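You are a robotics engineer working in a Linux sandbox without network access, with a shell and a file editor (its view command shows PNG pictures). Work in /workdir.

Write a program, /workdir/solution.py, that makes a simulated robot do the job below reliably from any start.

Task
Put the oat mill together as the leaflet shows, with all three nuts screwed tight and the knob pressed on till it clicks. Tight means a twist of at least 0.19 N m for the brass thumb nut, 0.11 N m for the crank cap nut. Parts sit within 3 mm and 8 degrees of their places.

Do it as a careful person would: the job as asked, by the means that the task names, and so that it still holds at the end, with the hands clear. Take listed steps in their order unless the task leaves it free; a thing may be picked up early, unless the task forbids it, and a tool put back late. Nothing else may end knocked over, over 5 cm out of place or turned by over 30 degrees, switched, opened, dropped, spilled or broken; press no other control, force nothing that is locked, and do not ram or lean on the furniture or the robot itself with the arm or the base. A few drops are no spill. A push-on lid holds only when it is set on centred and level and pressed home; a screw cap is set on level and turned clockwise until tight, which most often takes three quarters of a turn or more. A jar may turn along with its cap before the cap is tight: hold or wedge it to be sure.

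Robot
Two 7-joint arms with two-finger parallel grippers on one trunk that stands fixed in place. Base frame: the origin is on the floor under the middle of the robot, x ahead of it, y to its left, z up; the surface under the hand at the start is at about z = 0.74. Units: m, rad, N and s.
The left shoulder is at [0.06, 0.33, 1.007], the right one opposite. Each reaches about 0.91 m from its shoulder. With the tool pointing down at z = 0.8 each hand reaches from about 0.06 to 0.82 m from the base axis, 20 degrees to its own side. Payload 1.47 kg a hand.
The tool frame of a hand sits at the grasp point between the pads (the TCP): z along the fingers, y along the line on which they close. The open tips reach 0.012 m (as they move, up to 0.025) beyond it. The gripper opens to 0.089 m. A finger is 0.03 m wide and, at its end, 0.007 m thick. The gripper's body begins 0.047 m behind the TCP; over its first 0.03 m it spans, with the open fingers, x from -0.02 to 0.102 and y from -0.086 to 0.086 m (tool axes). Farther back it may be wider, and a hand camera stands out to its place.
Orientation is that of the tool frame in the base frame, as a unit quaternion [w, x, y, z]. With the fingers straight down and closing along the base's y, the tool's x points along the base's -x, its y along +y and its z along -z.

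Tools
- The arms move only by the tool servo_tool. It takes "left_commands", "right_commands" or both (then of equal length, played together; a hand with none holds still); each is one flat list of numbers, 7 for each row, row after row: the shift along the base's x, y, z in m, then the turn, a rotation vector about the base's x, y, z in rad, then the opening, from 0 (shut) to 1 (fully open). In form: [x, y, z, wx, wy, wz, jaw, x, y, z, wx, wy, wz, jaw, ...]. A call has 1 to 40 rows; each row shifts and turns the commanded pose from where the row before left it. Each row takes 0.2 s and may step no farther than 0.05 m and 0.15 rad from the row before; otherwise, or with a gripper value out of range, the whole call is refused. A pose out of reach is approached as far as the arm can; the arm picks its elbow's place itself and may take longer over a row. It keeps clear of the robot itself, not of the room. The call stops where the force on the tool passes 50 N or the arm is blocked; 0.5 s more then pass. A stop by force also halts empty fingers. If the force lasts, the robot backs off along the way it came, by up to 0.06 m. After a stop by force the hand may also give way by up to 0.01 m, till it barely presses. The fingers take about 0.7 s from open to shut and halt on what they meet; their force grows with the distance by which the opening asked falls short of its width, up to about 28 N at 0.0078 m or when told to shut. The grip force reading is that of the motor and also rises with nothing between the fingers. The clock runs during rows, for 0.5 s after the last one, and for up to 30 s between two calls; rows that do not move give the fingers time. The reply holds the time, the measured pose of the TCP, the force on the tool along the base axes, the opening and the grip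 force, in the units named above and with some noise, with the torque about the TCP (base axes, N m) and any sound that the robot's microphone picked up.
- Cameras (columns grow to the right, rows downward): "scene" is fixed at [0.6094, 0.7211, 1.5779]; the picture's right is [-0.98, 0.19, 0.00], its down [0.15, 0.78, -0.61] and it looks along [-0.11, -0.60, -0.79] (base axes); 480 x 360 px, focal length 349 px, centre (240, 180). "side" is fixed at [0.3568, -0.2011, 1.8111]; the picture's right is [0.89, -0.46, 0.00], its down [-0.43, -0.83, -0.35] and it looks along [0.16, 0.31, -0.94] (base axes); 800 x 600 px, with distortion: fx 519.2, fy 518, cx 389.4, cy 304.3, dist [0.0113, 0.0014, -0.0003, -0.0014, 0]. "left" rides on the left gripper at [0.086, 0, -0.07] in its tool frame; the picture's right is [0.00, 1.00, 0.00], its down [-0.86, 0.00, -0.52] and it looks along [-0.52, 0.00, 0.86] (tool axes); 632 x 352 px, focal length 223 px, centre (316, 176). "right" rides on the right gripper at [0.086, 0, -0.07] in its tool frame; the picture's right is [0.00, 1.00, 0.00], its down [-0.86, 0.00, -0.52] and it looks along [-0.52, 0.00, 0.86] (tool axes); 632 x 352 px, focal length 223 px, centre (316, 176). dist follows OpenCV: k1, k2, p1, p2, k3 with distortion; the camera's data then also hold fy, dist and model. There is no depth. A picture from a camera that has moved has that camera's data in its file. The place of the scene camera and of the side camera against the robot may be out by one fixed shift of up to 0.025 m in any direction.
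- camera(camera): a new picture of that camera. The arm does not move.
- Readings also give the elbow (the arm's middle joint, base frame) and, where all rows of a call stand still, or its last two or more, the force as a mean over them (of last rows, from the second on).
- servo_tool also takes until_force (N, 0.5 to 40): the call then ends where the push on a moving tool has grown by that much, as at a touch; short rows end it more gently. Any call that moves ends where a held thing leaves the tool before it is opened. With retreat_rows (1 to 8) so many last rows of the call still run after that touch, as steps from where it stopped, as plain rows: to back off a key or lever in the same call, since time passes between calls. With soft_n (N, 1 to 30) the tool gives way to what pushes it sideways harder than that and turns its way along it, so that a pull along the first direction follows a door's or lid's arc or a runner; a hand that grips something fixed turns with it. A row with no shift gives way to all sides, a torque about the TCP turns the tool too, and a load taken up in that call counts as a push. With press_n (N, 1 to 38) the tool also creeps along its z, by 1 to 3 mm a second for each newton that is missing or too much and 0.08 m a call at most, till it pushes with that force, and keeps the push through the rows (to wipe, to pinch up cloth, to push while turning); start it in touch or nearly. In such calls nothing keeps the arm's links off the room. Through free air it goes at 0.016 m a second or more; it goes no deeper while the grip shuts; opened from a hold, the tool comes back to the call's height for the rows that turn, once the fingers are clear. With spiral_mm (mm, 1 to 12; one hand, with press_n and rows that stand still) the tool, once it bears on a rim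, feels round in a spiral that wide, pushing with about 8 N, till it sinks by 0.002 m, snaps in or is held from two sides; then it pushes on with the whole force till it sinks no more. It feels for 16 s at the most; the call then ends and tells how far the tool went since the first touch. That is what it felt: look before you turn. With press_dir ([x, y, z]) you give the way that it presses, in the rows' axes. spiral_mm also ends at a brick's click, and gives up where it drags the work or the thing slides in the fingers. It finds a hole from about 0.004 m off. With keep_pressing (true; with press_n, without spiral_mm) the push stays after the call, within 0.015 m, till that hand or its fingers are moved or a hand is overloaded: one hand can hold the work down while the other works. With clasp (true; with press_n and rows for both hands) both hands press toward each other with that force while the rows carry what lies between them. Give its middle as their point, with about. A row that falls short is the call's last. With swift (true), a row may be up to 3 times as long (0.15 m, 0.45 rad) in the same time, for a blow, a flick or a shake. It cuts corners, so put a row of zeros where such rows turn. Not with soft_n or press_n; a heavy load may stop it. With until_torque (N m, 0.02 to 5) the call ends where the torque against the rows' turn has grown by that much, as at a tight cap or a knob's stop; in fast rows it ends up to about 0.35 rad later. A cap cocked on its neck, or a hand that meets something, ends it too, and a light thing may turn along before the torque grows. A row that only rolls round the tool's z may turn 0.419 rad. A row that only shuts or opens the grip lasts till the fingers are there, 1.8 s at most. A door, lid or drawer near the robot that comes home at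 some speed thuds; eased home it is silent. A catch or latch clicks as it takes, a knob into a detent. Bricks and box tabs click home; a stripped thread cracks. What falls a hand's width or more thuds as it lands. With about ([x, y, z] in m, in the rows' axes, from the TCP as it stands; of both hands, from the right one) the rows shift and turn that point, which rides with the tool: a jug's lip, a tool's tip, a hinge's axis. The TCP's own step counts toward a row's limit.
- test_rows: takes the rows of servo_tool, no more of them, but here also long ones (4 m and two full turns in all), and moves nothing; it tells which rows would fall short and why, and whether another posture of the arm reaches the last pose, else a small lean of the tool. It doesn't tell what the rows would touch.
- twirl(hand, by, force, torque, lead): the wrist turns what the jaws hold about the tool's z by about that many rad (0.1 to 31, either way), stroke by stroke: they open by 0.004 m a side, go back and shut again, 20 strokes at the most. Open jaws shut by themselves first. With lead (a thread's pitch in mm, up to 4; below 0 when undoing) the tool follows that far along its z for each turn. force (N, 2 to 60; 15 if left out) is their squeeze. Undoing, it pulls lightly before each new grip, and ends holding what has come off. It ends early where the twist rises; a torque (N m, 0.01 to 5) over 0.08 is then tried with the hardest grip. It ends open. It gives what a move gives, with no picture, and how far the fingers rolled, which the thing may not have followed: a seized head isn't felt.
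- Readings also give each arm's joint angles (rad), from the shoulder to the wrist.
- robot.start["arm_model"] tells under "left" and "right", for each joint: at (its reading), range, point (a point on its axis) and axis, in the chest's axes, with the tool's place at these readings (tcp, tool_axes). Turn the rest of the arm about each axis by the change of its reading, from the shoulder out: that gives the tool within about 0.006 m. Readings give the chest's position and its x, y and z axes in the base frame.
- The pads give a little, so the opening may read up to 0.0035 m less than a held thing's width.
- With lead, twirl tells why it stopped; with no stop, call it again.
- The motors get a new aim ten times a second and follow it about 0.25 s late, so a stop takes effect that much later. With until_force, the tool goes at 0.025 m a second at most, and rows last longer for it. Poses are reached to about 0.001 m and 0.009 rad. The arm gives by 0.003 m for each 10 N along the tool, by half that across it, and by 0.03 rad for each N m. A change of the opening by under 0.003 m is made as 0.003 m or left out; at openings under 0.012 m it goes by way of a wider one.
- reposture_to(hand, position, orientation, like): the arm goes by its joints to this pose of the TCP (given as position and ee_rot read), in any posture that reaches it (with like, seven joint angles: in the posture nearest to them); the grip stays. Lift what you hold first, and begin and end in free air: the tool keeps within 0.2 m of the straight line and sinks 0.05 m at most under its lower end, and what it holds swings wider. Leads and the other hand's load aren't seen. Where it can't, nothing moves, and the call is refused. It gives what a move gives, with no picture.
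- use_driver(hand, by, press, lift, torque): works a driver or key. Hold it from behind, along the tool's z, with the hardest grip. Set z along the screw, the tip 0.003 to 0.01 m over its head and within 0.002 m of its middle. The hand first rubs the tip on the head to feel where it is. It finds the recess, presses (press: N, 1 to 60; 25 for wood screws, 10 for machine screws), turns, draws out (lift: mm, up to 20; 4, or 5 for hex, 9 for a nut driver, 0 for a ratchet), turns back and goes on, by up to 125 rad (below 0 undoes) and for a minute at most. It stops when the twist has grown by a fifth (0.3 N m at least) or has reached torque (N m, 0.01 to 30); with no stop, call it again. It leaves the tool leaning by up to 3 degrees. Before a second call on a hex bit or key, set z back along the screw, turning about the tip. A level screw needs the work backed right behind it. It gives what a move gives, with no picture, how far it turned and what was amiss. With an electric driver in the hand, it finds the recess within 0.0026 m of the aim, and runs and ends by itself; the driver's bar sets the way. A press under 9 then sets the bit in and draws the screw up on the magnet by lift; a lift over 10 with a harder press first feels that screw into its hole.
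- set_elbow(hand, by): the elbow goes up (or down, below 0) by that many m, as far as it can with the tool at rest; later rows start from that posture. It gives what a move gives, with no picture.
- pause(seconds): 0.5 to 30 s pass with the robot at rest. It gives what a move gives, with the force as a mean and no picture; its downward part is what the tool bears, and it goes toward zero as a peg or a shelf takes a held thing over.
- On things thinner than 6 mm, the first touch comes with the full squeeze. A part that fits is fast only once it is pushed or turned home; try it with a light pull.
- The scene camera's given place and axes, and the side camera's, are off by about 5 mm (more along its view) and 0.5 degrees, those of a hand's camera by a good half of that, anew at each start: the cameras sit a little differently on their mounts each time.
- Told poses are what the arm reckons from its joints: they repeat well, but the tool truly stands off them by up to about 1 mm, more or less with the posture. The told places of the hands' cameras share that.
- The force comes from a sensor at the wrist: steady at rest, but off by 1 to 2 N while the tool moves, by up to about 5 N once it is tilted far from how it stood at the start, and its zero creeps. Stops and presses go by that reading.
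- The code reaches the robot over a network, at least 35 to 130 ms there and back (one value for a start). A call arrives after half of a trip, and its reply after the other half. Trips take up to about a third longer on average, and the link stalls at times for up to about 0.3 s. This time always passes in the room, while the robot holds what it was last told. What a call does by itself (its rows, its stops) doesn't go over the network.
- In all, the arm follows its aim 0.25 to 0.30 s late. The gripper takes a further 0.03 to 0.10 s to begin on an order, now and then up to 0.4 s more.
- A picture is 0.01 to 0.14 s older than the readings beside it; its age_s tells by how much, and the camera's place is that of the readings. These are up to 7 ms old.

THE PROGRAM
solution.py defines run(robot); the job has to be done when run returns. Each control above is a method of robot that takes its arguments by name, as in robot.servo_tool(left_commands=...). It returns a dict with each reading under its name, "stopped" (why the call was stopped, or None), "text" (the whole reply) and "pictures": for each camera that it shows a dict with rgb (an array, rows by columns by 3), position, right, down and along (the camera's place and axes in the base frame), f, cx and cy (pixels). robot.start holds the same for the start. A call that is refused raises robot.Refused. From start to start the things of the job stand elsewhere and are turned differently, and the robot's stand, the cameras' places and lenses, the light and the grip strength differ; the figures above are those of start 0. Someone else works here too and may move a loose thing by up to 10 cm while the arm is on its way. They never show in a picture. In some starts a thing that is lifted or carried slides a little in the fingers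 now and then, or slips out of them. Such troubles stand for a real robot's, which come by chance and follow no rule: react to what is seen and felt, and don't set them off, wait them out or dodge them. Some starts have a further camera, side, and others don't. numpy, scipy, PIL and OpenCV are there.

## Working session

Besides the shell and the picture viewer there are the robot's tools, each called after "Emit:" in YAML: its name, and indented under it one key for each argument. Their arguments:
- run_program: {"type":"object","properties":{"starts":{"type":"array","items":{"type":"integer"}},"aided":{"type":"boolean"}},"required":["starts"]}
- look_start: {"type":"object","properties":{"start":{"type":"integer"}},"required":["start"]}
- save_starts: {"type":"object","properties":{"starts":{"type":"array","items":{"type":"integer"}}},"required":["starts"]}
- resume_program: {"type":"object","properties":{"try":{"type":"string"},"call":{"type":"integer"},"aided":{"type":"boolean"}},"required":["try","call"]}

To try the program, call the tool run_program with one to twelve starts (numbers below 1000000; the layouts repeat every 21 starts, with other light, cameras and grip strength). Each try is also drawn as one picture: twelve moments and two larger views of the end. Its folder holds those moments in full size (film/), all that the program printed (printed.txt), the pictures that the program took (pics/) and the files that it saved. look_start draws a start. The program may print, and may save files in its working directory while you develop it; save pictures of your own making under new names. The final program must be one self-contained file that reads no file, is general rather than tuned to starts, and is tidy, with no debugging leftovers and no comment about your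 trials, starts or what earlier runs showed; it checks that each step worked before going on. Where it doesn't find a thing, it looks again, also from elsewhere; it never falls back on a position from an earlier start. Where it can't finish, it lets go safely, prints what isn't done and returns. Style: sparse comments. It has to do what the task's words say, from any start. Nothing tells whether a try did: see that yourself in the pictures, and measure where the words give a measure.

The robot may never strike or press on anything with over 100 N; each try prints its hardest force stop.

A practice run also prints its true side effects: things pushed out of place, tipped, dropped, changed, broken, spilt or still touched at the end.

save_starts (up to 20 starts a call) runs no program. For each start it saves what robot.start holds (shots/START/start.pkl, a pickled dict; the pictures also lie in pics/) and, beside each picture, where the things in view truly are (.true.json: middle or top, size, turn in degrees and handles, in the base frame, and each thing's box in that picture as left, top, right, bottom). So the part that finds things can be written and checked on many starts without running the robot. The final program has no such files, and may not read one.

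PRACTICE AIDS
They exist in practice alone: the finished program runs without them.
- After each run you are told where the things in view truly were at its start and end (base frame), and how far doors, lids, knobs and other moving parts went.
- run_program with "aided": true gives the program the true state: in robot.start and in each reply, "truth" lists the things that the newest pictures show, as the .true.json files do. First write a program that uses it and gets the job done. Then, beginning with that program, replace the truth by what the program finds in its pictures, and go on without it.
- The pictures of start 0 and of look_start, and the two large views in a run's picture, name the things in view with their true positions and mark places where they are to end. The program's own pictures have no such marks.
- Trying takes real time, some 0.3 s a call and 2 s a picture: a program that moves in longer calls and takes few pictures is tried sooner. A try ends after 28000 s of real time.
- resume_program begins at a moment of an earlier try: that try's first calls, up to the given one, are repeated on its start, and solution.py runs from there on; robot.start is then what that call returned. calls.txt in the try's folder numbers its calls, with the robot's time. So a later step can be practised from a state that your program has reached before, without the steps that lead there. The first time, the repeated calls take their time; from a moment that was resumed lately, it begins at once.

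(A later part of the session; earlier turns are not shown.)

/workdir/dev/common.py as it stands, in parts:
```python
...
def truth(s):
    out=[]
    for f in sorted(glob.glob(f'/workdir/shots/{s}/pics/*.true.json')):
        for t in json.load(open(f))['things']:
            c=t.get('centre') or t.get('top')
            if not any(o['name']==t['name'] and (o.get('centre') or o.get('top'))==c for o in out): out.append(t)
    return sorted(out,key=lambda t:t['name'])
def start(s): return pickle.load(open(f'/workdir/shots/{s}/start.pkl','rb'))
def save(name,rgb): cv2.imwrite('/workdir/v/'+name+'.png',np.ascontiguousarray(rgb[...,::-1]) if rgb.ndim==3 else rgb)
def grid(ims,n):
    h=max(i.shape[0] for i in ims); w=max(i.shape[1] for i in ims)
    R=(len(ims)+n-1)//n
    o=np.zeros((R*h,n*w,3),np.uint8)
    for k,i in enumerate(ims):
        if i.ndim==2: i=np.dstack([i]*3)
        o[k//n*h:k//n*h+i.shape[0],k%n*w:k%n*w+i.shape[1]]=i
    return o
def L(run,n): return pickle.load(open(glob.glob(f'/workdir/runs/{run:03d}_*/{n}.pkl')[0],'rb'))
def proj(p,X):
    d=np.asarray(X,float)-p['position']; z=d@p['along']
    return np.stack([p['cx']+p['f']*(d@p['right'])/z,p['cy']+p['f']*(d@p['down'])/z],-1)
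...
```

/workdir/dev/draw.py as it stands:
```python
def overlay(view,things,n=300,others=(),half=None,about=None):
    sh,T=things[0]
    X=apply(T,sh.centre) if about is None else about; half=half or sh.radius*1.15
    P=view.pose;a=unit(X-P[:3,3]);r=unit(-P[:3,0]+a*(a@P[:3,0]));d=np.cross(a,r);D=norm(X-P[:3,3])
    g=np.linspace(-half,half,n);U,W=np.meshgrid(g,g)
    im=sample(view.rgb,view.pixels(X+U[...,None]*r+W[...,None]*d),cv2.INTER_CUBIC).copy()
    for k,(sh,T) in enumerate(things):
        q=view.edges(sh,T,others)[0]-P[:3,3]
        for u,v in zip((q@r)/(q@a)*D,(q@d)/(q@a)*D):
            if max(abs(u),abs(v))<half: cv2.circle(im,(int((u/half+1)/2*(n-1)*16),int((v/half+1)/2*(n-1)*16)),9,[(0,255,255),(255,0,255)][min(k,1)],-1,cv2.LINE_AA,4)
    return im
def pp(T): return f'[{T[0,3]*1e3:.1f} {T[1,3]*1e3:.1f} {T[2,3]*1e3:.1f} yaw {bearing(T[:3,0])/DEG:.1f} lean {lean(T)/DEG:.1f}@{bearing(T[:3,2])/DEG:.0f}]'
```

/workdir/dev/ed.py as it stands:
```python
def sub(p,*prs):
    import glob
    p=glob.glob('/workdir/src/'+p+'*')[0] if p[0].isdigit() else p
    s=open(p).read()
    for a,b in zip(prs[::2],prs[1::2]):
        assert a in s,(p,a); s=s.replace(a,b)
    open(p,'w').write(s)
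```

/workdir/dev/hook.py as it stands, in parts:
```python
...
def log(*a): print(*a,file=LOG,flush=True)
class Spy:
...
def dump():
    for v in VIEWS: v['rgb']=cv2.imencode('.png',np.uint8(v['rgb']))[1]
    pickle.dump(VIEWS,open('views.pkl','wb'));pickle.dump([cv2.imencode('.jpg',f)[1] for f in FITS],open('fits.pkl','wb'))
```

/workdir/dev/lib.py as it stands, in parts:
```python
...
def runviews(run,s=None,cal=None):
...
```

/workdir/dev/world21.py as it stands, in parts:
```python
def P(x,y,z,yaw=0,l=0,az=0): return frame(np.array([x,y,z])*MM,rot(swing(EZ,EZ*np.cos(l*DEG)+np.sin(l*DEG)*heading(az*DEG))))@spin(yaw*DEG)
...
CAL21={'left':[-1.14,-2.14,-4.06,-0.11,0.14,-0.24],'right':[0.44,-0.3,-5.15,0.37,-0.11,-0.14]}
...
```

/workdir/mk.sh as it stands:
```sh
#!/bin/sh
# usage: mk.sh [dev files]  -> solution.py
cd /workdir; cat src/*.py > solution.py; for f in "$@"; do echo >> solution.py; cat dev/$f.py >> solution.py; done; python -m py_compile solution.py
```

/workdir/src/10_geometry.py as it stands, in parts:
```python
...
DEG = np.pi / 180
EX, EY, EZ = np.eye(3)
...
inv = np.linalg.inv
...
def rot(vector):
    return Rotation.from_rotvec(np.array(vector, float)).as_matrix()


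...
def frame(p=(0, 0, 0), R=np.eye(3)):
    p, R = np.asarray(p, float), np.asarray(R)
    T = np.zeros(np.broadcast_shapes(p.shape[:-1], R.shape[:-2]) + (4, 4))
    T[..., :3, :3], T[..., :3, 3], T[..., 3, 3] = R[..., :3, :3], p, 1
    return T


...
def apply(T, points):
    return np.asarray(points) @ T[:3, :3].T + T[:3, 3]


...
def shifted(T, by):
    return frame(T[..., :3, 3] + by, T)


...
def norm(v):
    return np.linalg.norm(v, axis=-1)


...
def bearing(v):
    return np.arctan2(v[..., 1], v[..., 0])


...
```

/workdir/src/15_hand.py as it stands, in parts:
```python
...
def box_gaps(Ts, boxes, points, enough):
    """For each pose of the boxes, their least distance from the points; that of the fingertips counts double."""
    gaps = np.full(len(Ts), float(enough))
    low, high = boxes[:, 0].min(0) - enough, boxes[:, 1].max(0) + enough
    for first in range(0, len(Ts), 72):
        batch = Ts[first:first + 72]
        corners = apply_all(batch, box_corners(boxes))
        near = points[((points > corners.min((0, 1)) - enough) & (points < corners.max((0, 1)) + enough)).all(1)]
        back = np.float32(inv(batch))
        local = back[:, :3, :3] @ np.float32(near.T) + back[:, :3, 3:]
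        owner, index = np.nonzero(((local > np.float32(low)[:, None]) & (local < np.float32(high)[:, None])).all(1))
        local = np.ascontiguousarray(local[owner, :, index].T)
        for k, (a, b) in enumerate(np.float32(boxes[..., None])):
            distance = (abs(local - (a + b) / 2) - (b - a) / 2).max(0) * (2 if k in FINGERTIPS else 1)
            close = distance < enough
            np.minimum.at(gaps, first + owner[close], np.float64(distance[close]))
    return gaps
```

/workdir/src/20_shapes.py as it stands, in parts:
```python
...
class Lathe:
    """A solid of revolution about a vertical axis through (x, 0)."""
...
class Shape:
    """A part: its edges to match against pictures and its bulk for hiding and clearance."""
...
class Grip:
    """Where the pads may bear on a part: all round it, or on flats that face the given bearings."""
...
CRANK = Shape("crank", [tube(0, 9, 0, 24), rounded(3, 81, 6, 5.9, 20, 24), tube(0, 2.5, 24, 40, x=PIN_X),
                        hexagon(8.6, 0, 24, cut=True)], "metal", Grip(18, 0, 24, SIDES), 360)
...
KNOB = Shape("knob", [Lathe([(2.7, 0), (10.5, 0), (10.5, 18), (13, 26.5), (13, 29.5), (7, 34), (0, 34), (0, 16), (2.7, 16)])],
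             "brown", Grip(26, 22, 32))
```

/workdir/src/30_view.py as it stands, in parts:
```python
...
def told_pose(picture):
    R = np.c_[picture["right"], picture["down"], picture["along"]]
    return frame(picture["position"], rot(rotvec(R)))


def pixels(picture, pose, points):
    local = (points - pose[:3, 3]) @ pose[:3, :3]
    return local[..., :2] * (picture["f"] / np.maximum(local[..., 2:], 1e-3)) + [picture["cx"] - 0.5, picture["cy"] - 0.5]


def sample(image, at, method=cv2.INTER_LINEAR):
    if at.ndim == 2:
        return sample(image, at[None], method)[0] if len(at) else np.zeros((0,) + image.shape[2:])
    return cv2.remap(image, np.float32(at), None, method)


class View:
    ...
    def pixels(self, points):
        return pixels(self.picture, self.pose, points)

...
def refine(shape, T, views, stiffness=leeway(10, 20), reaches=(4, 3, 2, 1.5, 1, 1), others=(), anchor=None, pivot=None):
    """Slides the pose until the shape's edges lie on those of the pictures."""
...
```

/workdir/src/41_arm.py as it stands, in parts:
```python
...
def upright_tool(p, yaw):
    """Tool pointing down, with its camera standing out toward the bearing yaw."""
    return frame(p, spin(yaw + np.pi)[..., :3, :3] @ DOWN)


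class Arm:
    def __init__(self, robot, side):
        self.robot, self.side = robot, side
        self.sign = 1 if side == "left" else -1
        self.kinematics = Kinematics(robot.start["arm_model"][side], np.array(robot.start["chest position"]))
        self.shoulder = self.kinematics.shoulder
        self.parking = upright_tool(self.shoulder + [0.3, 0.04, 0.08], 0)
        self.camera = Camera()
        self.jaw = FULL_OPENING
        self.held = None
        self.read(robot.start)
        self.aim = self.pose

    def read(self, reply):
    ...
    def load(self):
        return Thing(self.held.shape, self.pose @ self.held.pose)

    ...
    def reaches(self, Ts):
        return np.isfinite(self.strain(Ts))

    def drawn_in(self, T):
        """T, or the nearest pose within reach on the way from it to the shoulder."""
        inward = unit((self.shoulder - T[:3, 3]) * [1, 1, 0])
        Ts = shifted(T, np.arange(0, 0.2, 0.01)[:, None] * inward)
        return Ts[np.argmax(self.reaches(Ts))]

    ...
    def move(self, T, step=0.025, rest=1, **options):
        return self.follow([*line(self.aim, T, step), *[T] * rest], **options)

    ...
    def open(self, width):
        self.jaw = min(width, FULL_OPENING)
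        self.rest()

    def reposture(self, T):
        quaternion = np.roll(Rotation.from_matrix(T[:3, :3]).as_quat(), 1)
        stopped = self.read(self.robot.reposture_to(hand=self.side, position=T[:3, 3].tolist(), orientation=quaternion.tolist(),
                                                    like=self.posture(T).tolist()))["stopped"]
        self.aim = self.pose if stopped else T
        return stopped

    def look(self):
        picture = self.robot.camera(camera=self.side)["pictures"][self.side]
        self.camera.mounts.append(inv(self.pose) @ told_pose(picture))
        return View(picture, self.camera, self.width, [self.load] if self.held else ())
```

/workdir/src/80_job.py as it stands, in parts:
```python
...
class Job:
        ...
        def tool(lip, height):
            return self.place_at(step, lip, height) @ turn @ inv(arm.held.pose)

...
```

View /workdir/runs/017_start21/film.png

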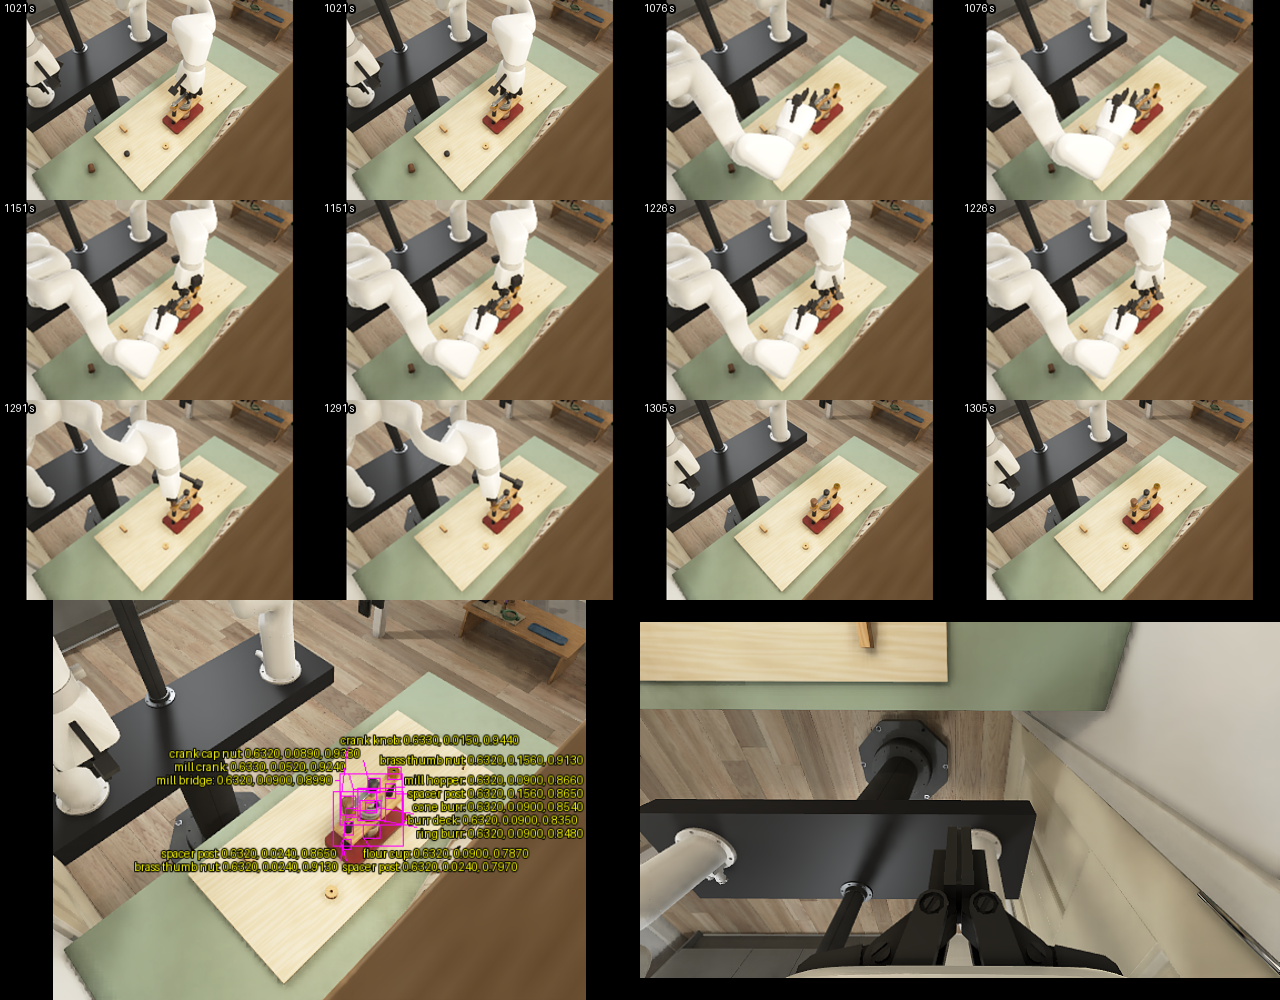

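```bash
cd /workdir/dev && cat > q.py <<'EOF'
from lib import *
exec(open('world21.py').read())
V,C=runviews(17,21,CAL21)
print(len(V))
K=P(520.8,-350.9,751.3,-21.4,85.4,-21.4)
ims=[overlay(V[i],[(KNOB,K)],400) for i in (13,14)]
ims+=[overlay(V[i],[(KNOB,V[19].load[0].pose if i==19 else V[i].tool@inv(V[19].tool)@V[19].load[0].pose)],400) for i in (15,18,19)]
K=P(632.3,13.8,929)
ims+=[overlay(V[i],[(KNOB,K),(CRANK,P(631.5,88.9,905,-89.5))],400) for i in (20,21,22)]
ims+=[overlay(V[i],[(CRANK,P(631.5,88.9,905,-90))],400,half=.03,about=np.array([.632,.014,.935])) for i in (12,16,17,7)]
save('a',grid(ims,4))
EOF
python q.py
```

```text
23
```

View /workdir/v/a.png

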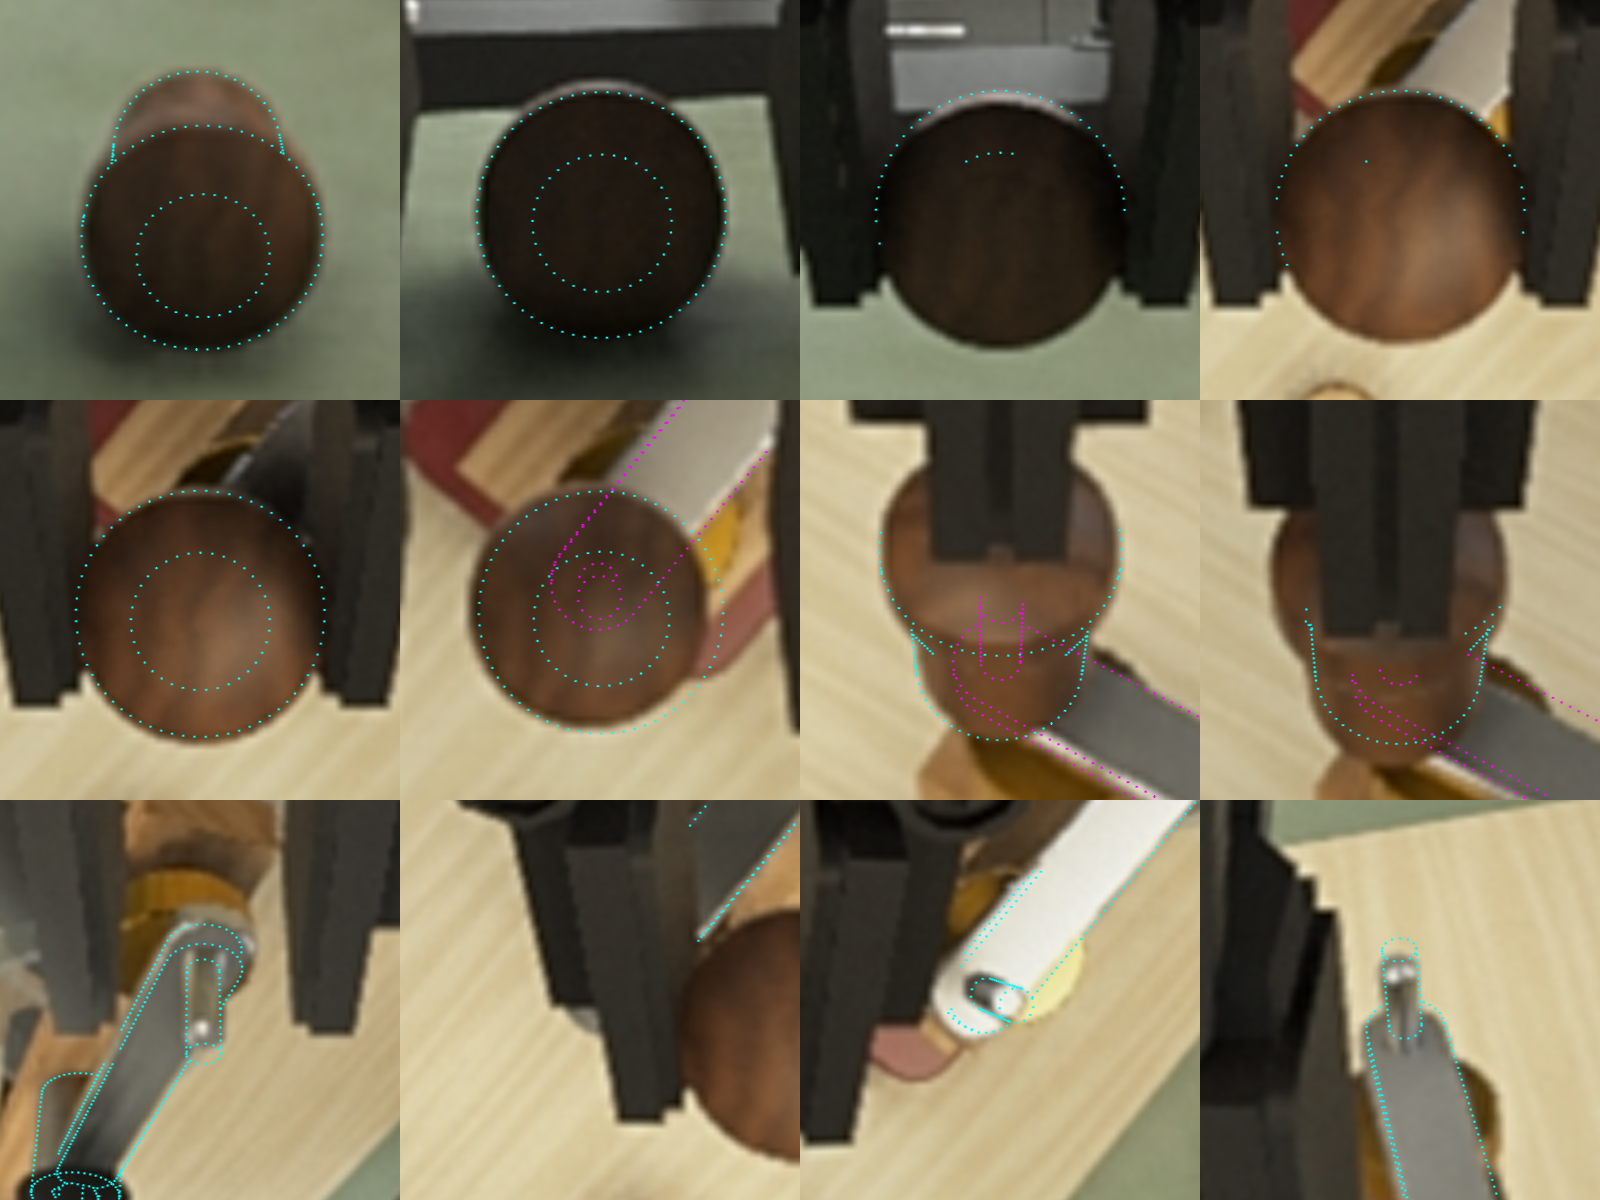

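```bash
cd /workdir/dev && cat > q.py <<'EOF'
from lib import *
exec(open('world21.py').read())
V0=L(9,'views')
seen={}
for v in V0:
    for t in v['truth']:
        seen[t['name']]=t
for n,t in seen.items(): print(n,{k:t[k] for k in t if k not in('name','box')})
V,C=runviews(9,21,CAL21)
vs=[v for v in V if v.tag.startswith('knob')]
print([v.tag for v in vs])
K2=Shape("knob", [Lathe([(2.7, 0), (10.5, 0), (10.5, 16), (13, 23.5), (13, 26.5), (7, 30), (0, 30), (0, 14), (2.7, 14)])],"brown", Grip(26, 20, 29))
K=P(523.8,-352,751.3,-21.4,84.4,-21.4)
K=refine(K2,K,vs);print(pp(K),apply(K,K2.centre))
ims=[overlay(v,[(K2,K)],400) for v in vs]
V,C=runviews(17,21,CAL21)
ims+=[overlay(V[i],[(K2,P(632.3,13.8,z))],400) for i,z in ((21,930),(22,929))]
save('a',grid(ims,4))
EOF
python q.py
```

```text
flour cup {'centre': [0.434, 0.244, 0.767], 'size': [0.054, 0.054, 0.037], 'yaw': 93.0, 'tilt': 0, 'foot_top_z': [0.749, 0.786]}
flour sieve {'centre': [0.481, 0.445, 0.758], 'size': [0.054, 0.054, 0.018], 'yaw': 94.0, 'tilt': 0, 'foot_top_z': [0.749, 0.767]}
spacer post {'centre': [0.729, 0.1, 0.777], 'size': [0.018, 0.018, 0.056], 'yaw': 131.0, 'tilt': 0, 'foot_top_z': [0.749, 0.805]}
burr deck {'centre': [0.477, 0.034, 0.759], 'size': [0.164, 0.056, 0.02], 'yaw': -149.0, 'tilt': 0, 'foot_top_z': [0.749, 0.769]}
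mill axle {'centre': [0.682, -0.075, 0.806], 'size': [0.014, 0.014, 0.113], 'yaw': -90.0, 'tilt': 0, 'foot_top_z': [0.749, 0.862]}
cone burr {'centre': [0.723, -0.264, 0.763], 'size': [0.029, 0.028, 0.028], 'yaw': -174.0, 'tilt': 0, 'foot_top_z': [0.749, 0.777]}
ring burr {'centre': [0.512, 0.24, 0.76], 'size': [0.054, 0.044, 0.022], 'yaw': 28.0, 'tilt': 0, 'foot_top_z': [0.749, 0.771]}
mill hopper {'centre': [0.556, 0.467, 0.767], 'size': [0.057, 0.057, 0.042], 'yaw': -4.0, 'tilt': 13, 'foot_top_z': [0.739, 0.794]}
mill bridge {'centre': [0.414, -0.131, 0.752], 'size': [0.164, 0.024, 0.012], 'yaw': 98.0, 'tilt': 14, 'foot_top_z': [0.74, 0.764]}
mill crank {'centre': [0.484, -0.219, 0.761], 'size': [0.09, 0.018, 0.04], 'yaw': -90.0, 'tilt': 14, 'foot_top_z': [0.731, 0.792]}
brass thumb nut {'centre': [0.733, -0.145, 0.757], 'size': [0.026, 0.026, 0.016], 'yaw': -73.0, 'tilt': 0, 'foot_top_z': [0.749, 0.765]}
crank cap nut {'centre': [0.592, -0.215, 0.758], 'size': [0.024, 0.024, 0.018], 'yaw': -90.0, 'tilt': 0, 'foot_top_z': [0.749, 0.767]}
['knob/side', 'knob/side', 'knob/obl', 'knob/obl', 'knob/obl', 'knob/top']
[525.4 -352.9 752.2 yaw -21.4 lean 85.1@-22] [ 0.5393 -0.3585  0.7534]
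```

View /workdir/v/a.png

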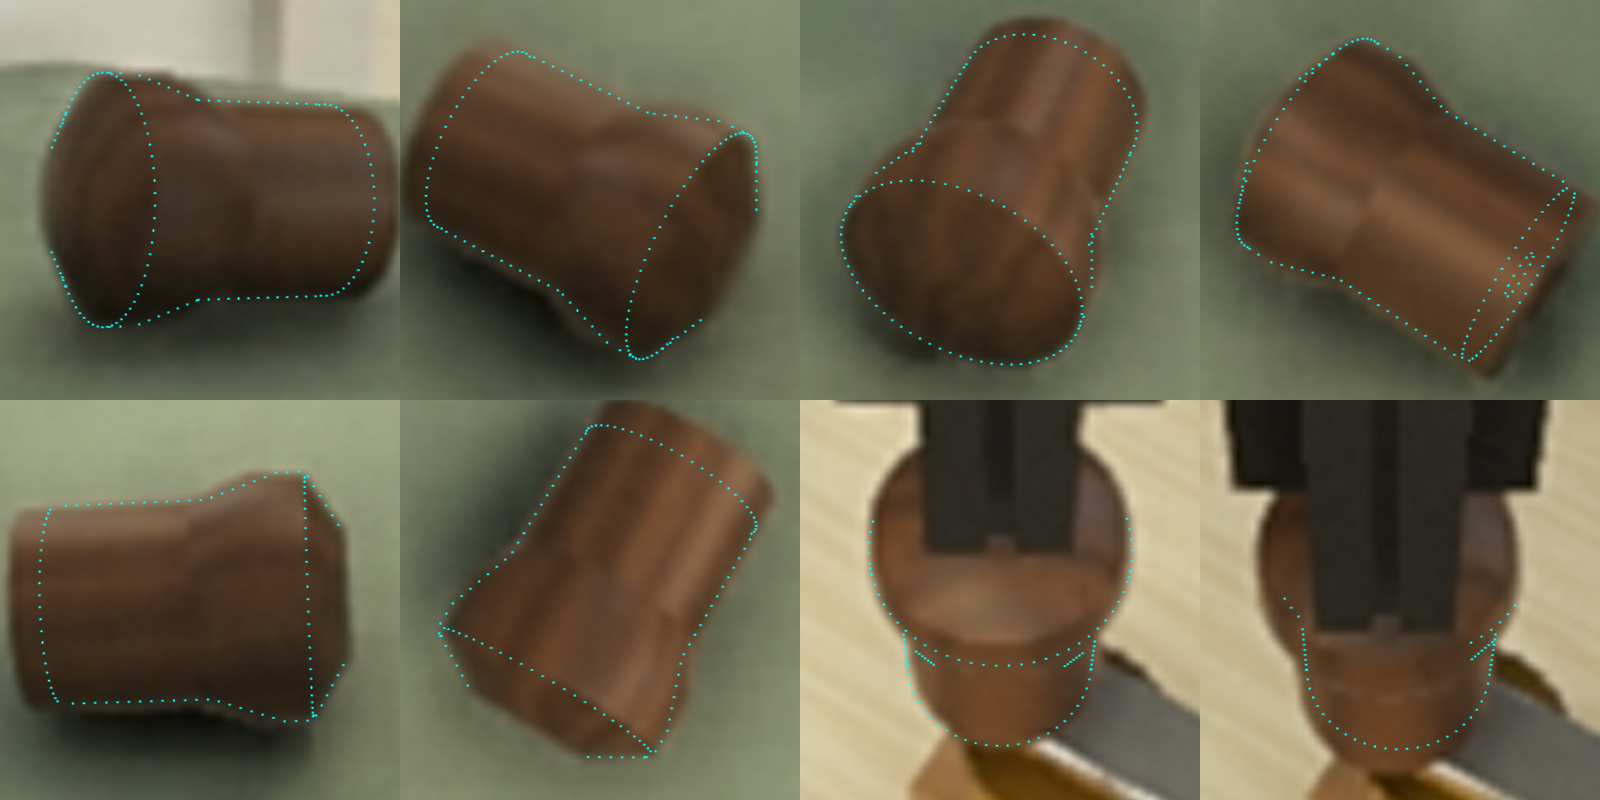

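```bash
cd /workdir/dev && cat > q.py <<'EOF'
from common import *
ims=[]
for s in range(0,23):
    S=start(s);p=S['pictures']['scene'];print(s,list(S['pictures']),np.round(p['position'],2),np.round(S['chest position'],3),np.round(S['left_position'],2),np.round(S['right_position'],2))
    ims.append(cv2.putText(cv2.resize(p['rgb'],(320,240),interpolation=cv2.INTER_AREA),str(s),(3,15),0,.6,(255,0,0),2))
save('a',grid(ims,6))
EOF
python q.py
```

```text
0 ['scene', 'right', 'left', 'side'] [0.61 0.72 1.58] [ 0.    -0.     1.007] [0.41 0.22 1.05] [ 0.38 -0.08  1.1 ]
1 ['scene', 'right', 'left', 'side'] [0.38 0.6  1.52] [-0.     0.     1.007] [0.42 0.2  1.05] [ 0.44 -0.15  1.06]
2 ['scene', 'right', 'left', 'side'] [0.7  0.65 1.53] [-0.    -0.     1.007] [0.44 0.13 1.06] [ 0.41 -0.22  1.03]
3 ['scene', 'right', 'left', 'side'] [0.5  0.9  1.37] [0.    0.    1.007] [0.44 0.33 1.07] [ 0.38 -0.08  1.07]
4 ['scene', 'right', 'left', 'side'] [0.82 0.69 1.5 ] [-0.    -0.     1.007] [0.45 0.28 1.02] [ 0.45 -0.09  1.01]
5 ['scene', 'right', 'left', 'side'] [0.34 0.8  1.43] [ 0.    -0.     1.007] [0.42 0.34 1.03] [ 0.46 -0.08  1.03]
6 ['scene', 'right', 'left', 'side'] [0.76 0.73 1.47] [0.    0.    1.007] [0.43 0.31 1.04] [ 0.44 -0.15  1.03]
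7 ['scene', 'right', 'left', 'side'] [0.27 0.85 1.39] [0.    0.    1.007] [0.35 0.31 1.1 ] [ 0.39 -0.07  1.06]
8 ['scene', 'right', 'left', 'side'] [0.89 0.37 1.65] [-0.     0.     1.007] [0.36 0.15 1.09] [ 0.43 -0.17  1.  ]
9 ['scene', 'right', 'left', 'side'] [ 0.85 -0.5   1.61] [-0.     0.     1.007] [0.41 0.21 1.03] [ 0.43 -0.17  1.02]
10 ['scene', 'right', 'left', 'side'] [0.65 0.78 1.82] [ 0.    -0.     1.007] [0.45 0.13 1.02] [ 0.56 -0.33  1.  ]
11 ['scene', 'right', 'left', 'side'] [0.09 0.65 1.41] [0.    0.    1.007] [0.53 0.33 1.02] [ 0.45 -0.12  1.03]
12 ['scene', 'right', 'left', 'side'] [0.66 0.52 1.62] [-0.    -0.     1.007] [0.4  0.23 1.04] [ 0.44 -0.16  1.01]
13 ['scene', 'right', 'left', 'side'] [0.56 1.01 1.73] [-0.     0.     1.007] [0.37 0.12 1.08] [ 0.42 -0.19  1.04]
14 ['scene', 'right', 'left', 'side'] [-0.14  1.02  1.55] [ 0.    -0.     1.007] [0.43 0.38 1.08] [ 0.49 -0.09  1.01]
15 ['scene', 'right', 'left', 'side'] [1.08 1.43 1.73] [-0.     0.     1.007] [0.4  0.35 1.05] [ 0.39 -0.05  1.09]
16 ['scene', 'right', 'left', 'side'] [0.85 0.67 1.49] [-0.    -0.     1.007] [0.43 0.25 1.07] [ 0.44 -0.13  1.03]
17 ['scene', 'right', 'left', 'side'] [0.07 0.74 1.38] [-0.     0.     1.007] [0.43 0.16 1.04] [ 0.44 -0.13  1.02]
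18 ['scene', 'right', 'left', 'side'] [0.47 0.69 1.42] [0.    0.    1.007] [0.35 0.17 1.1 ] [ 0.35 -0.18  1.1 ]
19 ['scene', 'right', 'left', 'side'] [0.16 1.5  1.71] [ 0.    -0.     1.007] [0.4  0.23 1.06] [ 0.39 -0.07  1.08]
20 ['scene', 'right', 'left', 'side'] [ 0.83 -0.48  1.6 ] [-0.    -0.     1.007] [0.44 0.15 1.02] [ 0.37 -0.14  1.09]
21 ['scene', 'right', 'left', 'side'] [ 0.94 -0.34  1.65] [-0.    -0.     1.007] [0.38 0.27 1.07] [ 0.46 -0.08  1.01]
22 ['scene', 'right', 'left', 'side'] [0.52 0.8  1.62] [0.    0.    1.007] [0.36 0.6  1.07] [ 0.43 -0.18  1.06]
```

View /workdir/v/a.png

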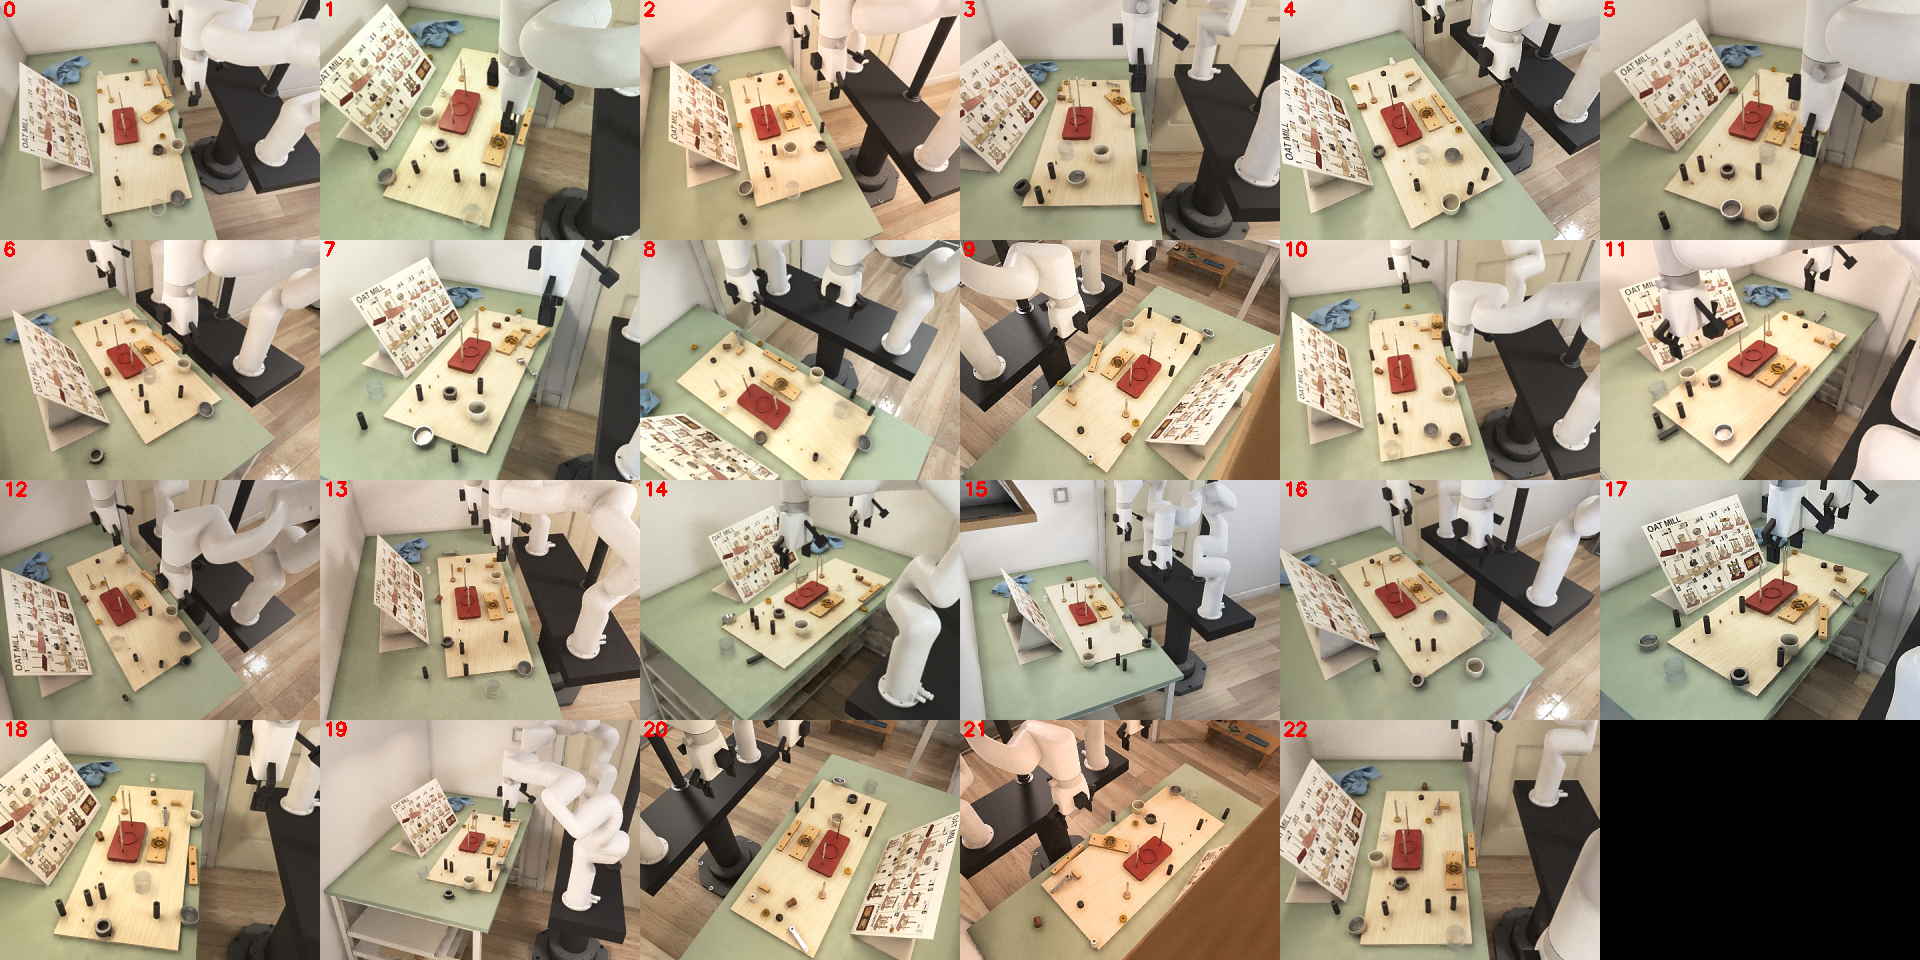

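```bash
cd /workdir/dev && python - <<'EOF'
from ed import sub
sub('20','(10.5, 18), (13, 26.5), (13, 29.5)','(10.5, 17.5), (12.3, 22.5), (13, 29.5)')
EOF
cat > t4.py <<'EOF'

def find_red(pics):
    gx,gy=np.meshgrid(np.arange(.25,.85,.004),np.arange(-.45,.45,.004),indexing='ij');X=np.dstack([gx,gy,gx*0+.767]);S=0
    for p in pics:
        im=np.float32(sample(np.uint8(p['rgb']),pixels(p,told_pose(p),X)))
        S=S+cv2.blur(np.float32((im[...,0]>1.45*im[...,1]+5)&(im[...,1]<1.25*im[...,2]+5)),(20,20))
    return X.reshape(-1,3)[np.argmax(cv2.GaussianBlur(S,(0,0),6))]
SURVEY=[(-.15,.40,0,0,0),(-.15,.26,150,0,0),(-.15,.13,-80,0,-20),(-.15,0,-150,0,0),(-.08,.03,-150,-22,0),(-.05,0,-90,20,0),(0,.02,-30,0,0),(-.03,.04,80,0,20),
        (-.08,.10,150,-22,0),(0,.16,90,20,0),(0,.30,150,0,0),(0,.40,80,0,0),(0,.36,-80,0,0)]
LOW=[(0,.38,-140),(0,.24,-90),(0,.24,120),(-.12,.36,90),(-.13,.22,0),(-.15,.18,-110),(-.17,.03,-30),(-.17,.05,110)]
def poses(a,m):
    for dx,dy,yaw,pitch,roll in SURVEY:
        p=np.array([m[0]+dx,m[1]+a.sign*dy,1.02])
        yield a.drawn_in(upright_tool(p,bearing(p-a.shoulder)+a.sign*yaw*DEG)@frame(R=rot(np.array([a.sign*roll,pitch,0])*DEG))),'high'
    for dx,dy,yaw in LOW:
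        p=np.array([m[0]+dx,m[1]+a.sign*dy,.945])
        yield a.drawn_in(upright_tool(p,bearing(p-a.shoulder)+a.sign*yaw*DEG)),'low'
def run(robot):
    robot=Spy(robot);A=[Arm(robot,h) for h in('left','right')]
    for a in A: a.reposture(a.parking)
    m=find_red([*robot.start['pictures'].values(),robot.camera(camera='scene')['pictures']['scene']]);log(m)
    for a in A:
        for T,tag in poses(a,m):
            (a.move if tag=='low' else a.reposture)(T);a.look();VIEWS[-1]['tag']=tag
        a.move(shifted(a.aim,.08*EZ));a.reposture(a.parking)
    dump()
EOF
cat > q.py <<'EOF'
from lib import *
exec(open('t4.py').read())
class R: pass
for s in range(21):
    r=R();r.start=start(s);A=[Arm(r,h) for h in('left','right')]
    m=find_red(r.start['pictures'].values());ax=[t['centre'] for t in truth(s) if t['name']=='mill axle']
    o=[]
    for a in A:
        Ts=np.array([T for T,_ in poses(a,m)]);o.append((a.reaches(Ts).all(),round((Ts[:,1,3]-.25*Ts[:,1,2]).min()-m[1],2),round(norm((Ts[:,:3,3]-a.shoulder)[:,:2]).min(),2)))
    c=np.array([t['centre'] for t in truth(s) if 'centre' in t])-m
    print(s,m[:2],ax and (np.array(ax[0])+[-.05,.165,0]-m)[:2],o,c.min(0)[:2],c.max(0)[:2])
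EOF
python q.py | sed 's/np.float64//g;s/np.True_/T/g'
```

```text
0 [0.63 0.11] [ 0.002 -0.02 ] [(T, (-0.0), (0.42)), (T, (-0.4), (0.42))] [-0.237 -0.374] [0.103 0.373]
1 [0.626 0.006] [ 0.006 -0.016] [(T, (0.0), (0.42)), (T, (-0.4), (0.42))] [-0.227 -0.321] [0.235 0.336]
2 [ 0.634 -0.054] [-0.002 -0.006] [(T, (0.0), (0.42)), (T, (-0.4), (0.42))] [-0.224 -0.372] [0.162 0.387]
3 [0.63  0.082] [0.002 0.008] [(T, (-0.0), (0.42)), (T, (-0.4), (0.42))] [-0.224 -0.307] [0.13  0.354]
4 [0.67  0.066] [0.012 0.024] [(T, (0.0), (0.46)), (T, (-0.4), (0.46))] [-0.167 -0.346] [0.125 0.379]
5 [0.666 0.03 ] [0.016 0.01 ] [(T, (0.0), (0.46)), (T, (-0.4), (0.46))] [-0.23  -0.397] [0.095 0.46 ]
6 [0.49  0.066] [-0.008 -0.026] [(T, (-0.01), (0.28)), (T, (-0.4), (0.28))] [-0.221 -0.4  ] [0.25  0.339]
7 [0.626 0.086] [0.006 0.004] [(T, (-0.0), (0.42)), (T, (-0.4), (0.42))] [-0.203 -0.405] [0.199 0.412]
8 [0.63  0.014] [0.002 0.026] [(T, (0.0), (0.42)), (T, (-0.4), (0.42))] [-0.226 -0.403] [0.102 0.393]
9 [0.578 0.002] [ 0.004 -0.012] [(T, (-0.02), (0.37)), (T, (-0.4), (0.37))] [-0.228 -0.369] [0.132 0.359]
10 [ 0.63 -0.03] [ 0.002 -0.03 ] [(T, (0.0), (0.42)), (T, (-0.4), (0.42))] [-0.202 -0.46 ] [0.112 0.304]
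11 [0.582 0.062] [-0.    -0.022] [(T, (-0.01), (0.37)), (T, (-0.4), (0.37))] [-0.2   -0.433] [0.129 0.372]
12 [ 0.534 -0.01 ] [-0.002 -0.   ] [(T, (-0.02), (0.33)), (T, (-0.4), (0.33))] [-0.221 -0.305] [0.15  0.373]
13 [0.478 0.058] [ 0.004 -0.018] [(T, (-0.02), (0.27)), (T, (-0.4), (0.27))] [-0.175 -0.407] [0.194 0.418]
14 [0.586 0.142] [-0.004 -0.002] [(T, (0.0), (0.38)), (T, (-0.4), (0.38))] [-0.233 -0.307] [0.119 0.419]
15 [0.686 0.054] [-0.004  0.036] [(T, (0.0), (0.48)), (T, (-0.4), (0.48))] [-0.24  -0.269] [0.136 0.476]
16 [ 0.574 -0.046] [0.008 0.036] [(T, (-0.01), (0.36)), (T, (-0.4), (0.36))] [-0.22  -0.381] [0.206 0.468]
17 [ 0.578 -0.006] [ 0.004 -0.004] [(T, (-0.02), (0.37)), (T, (-0.4), (0.37))] [-0.229 -0.337] [0.218 0.421]
18 [0.674 0.01 ] [ 0.008 -0.02 ] [(T, (0.0), (0.47)), (T, (-0.4), (0.47))] [-0.217 -0.455] [0.122 0.312]
19 [0.63  0.058] [ 0.002 -0.018] [(T, (0.0), (0.42)), (T, (-0.4), (0.42))] [-0.201 -0.375] [0.132 0.416]
20 [0.682 0.026] [-0.    -0.036] [(T, (0.0), (0.47)), (T, (-0.4), (0.47))] [-0.219 -0.37 ] [0.097 0.374]
```

```bash
cd /workdir && ./mk.sh draw hook t4
```

```text
(no output)
```

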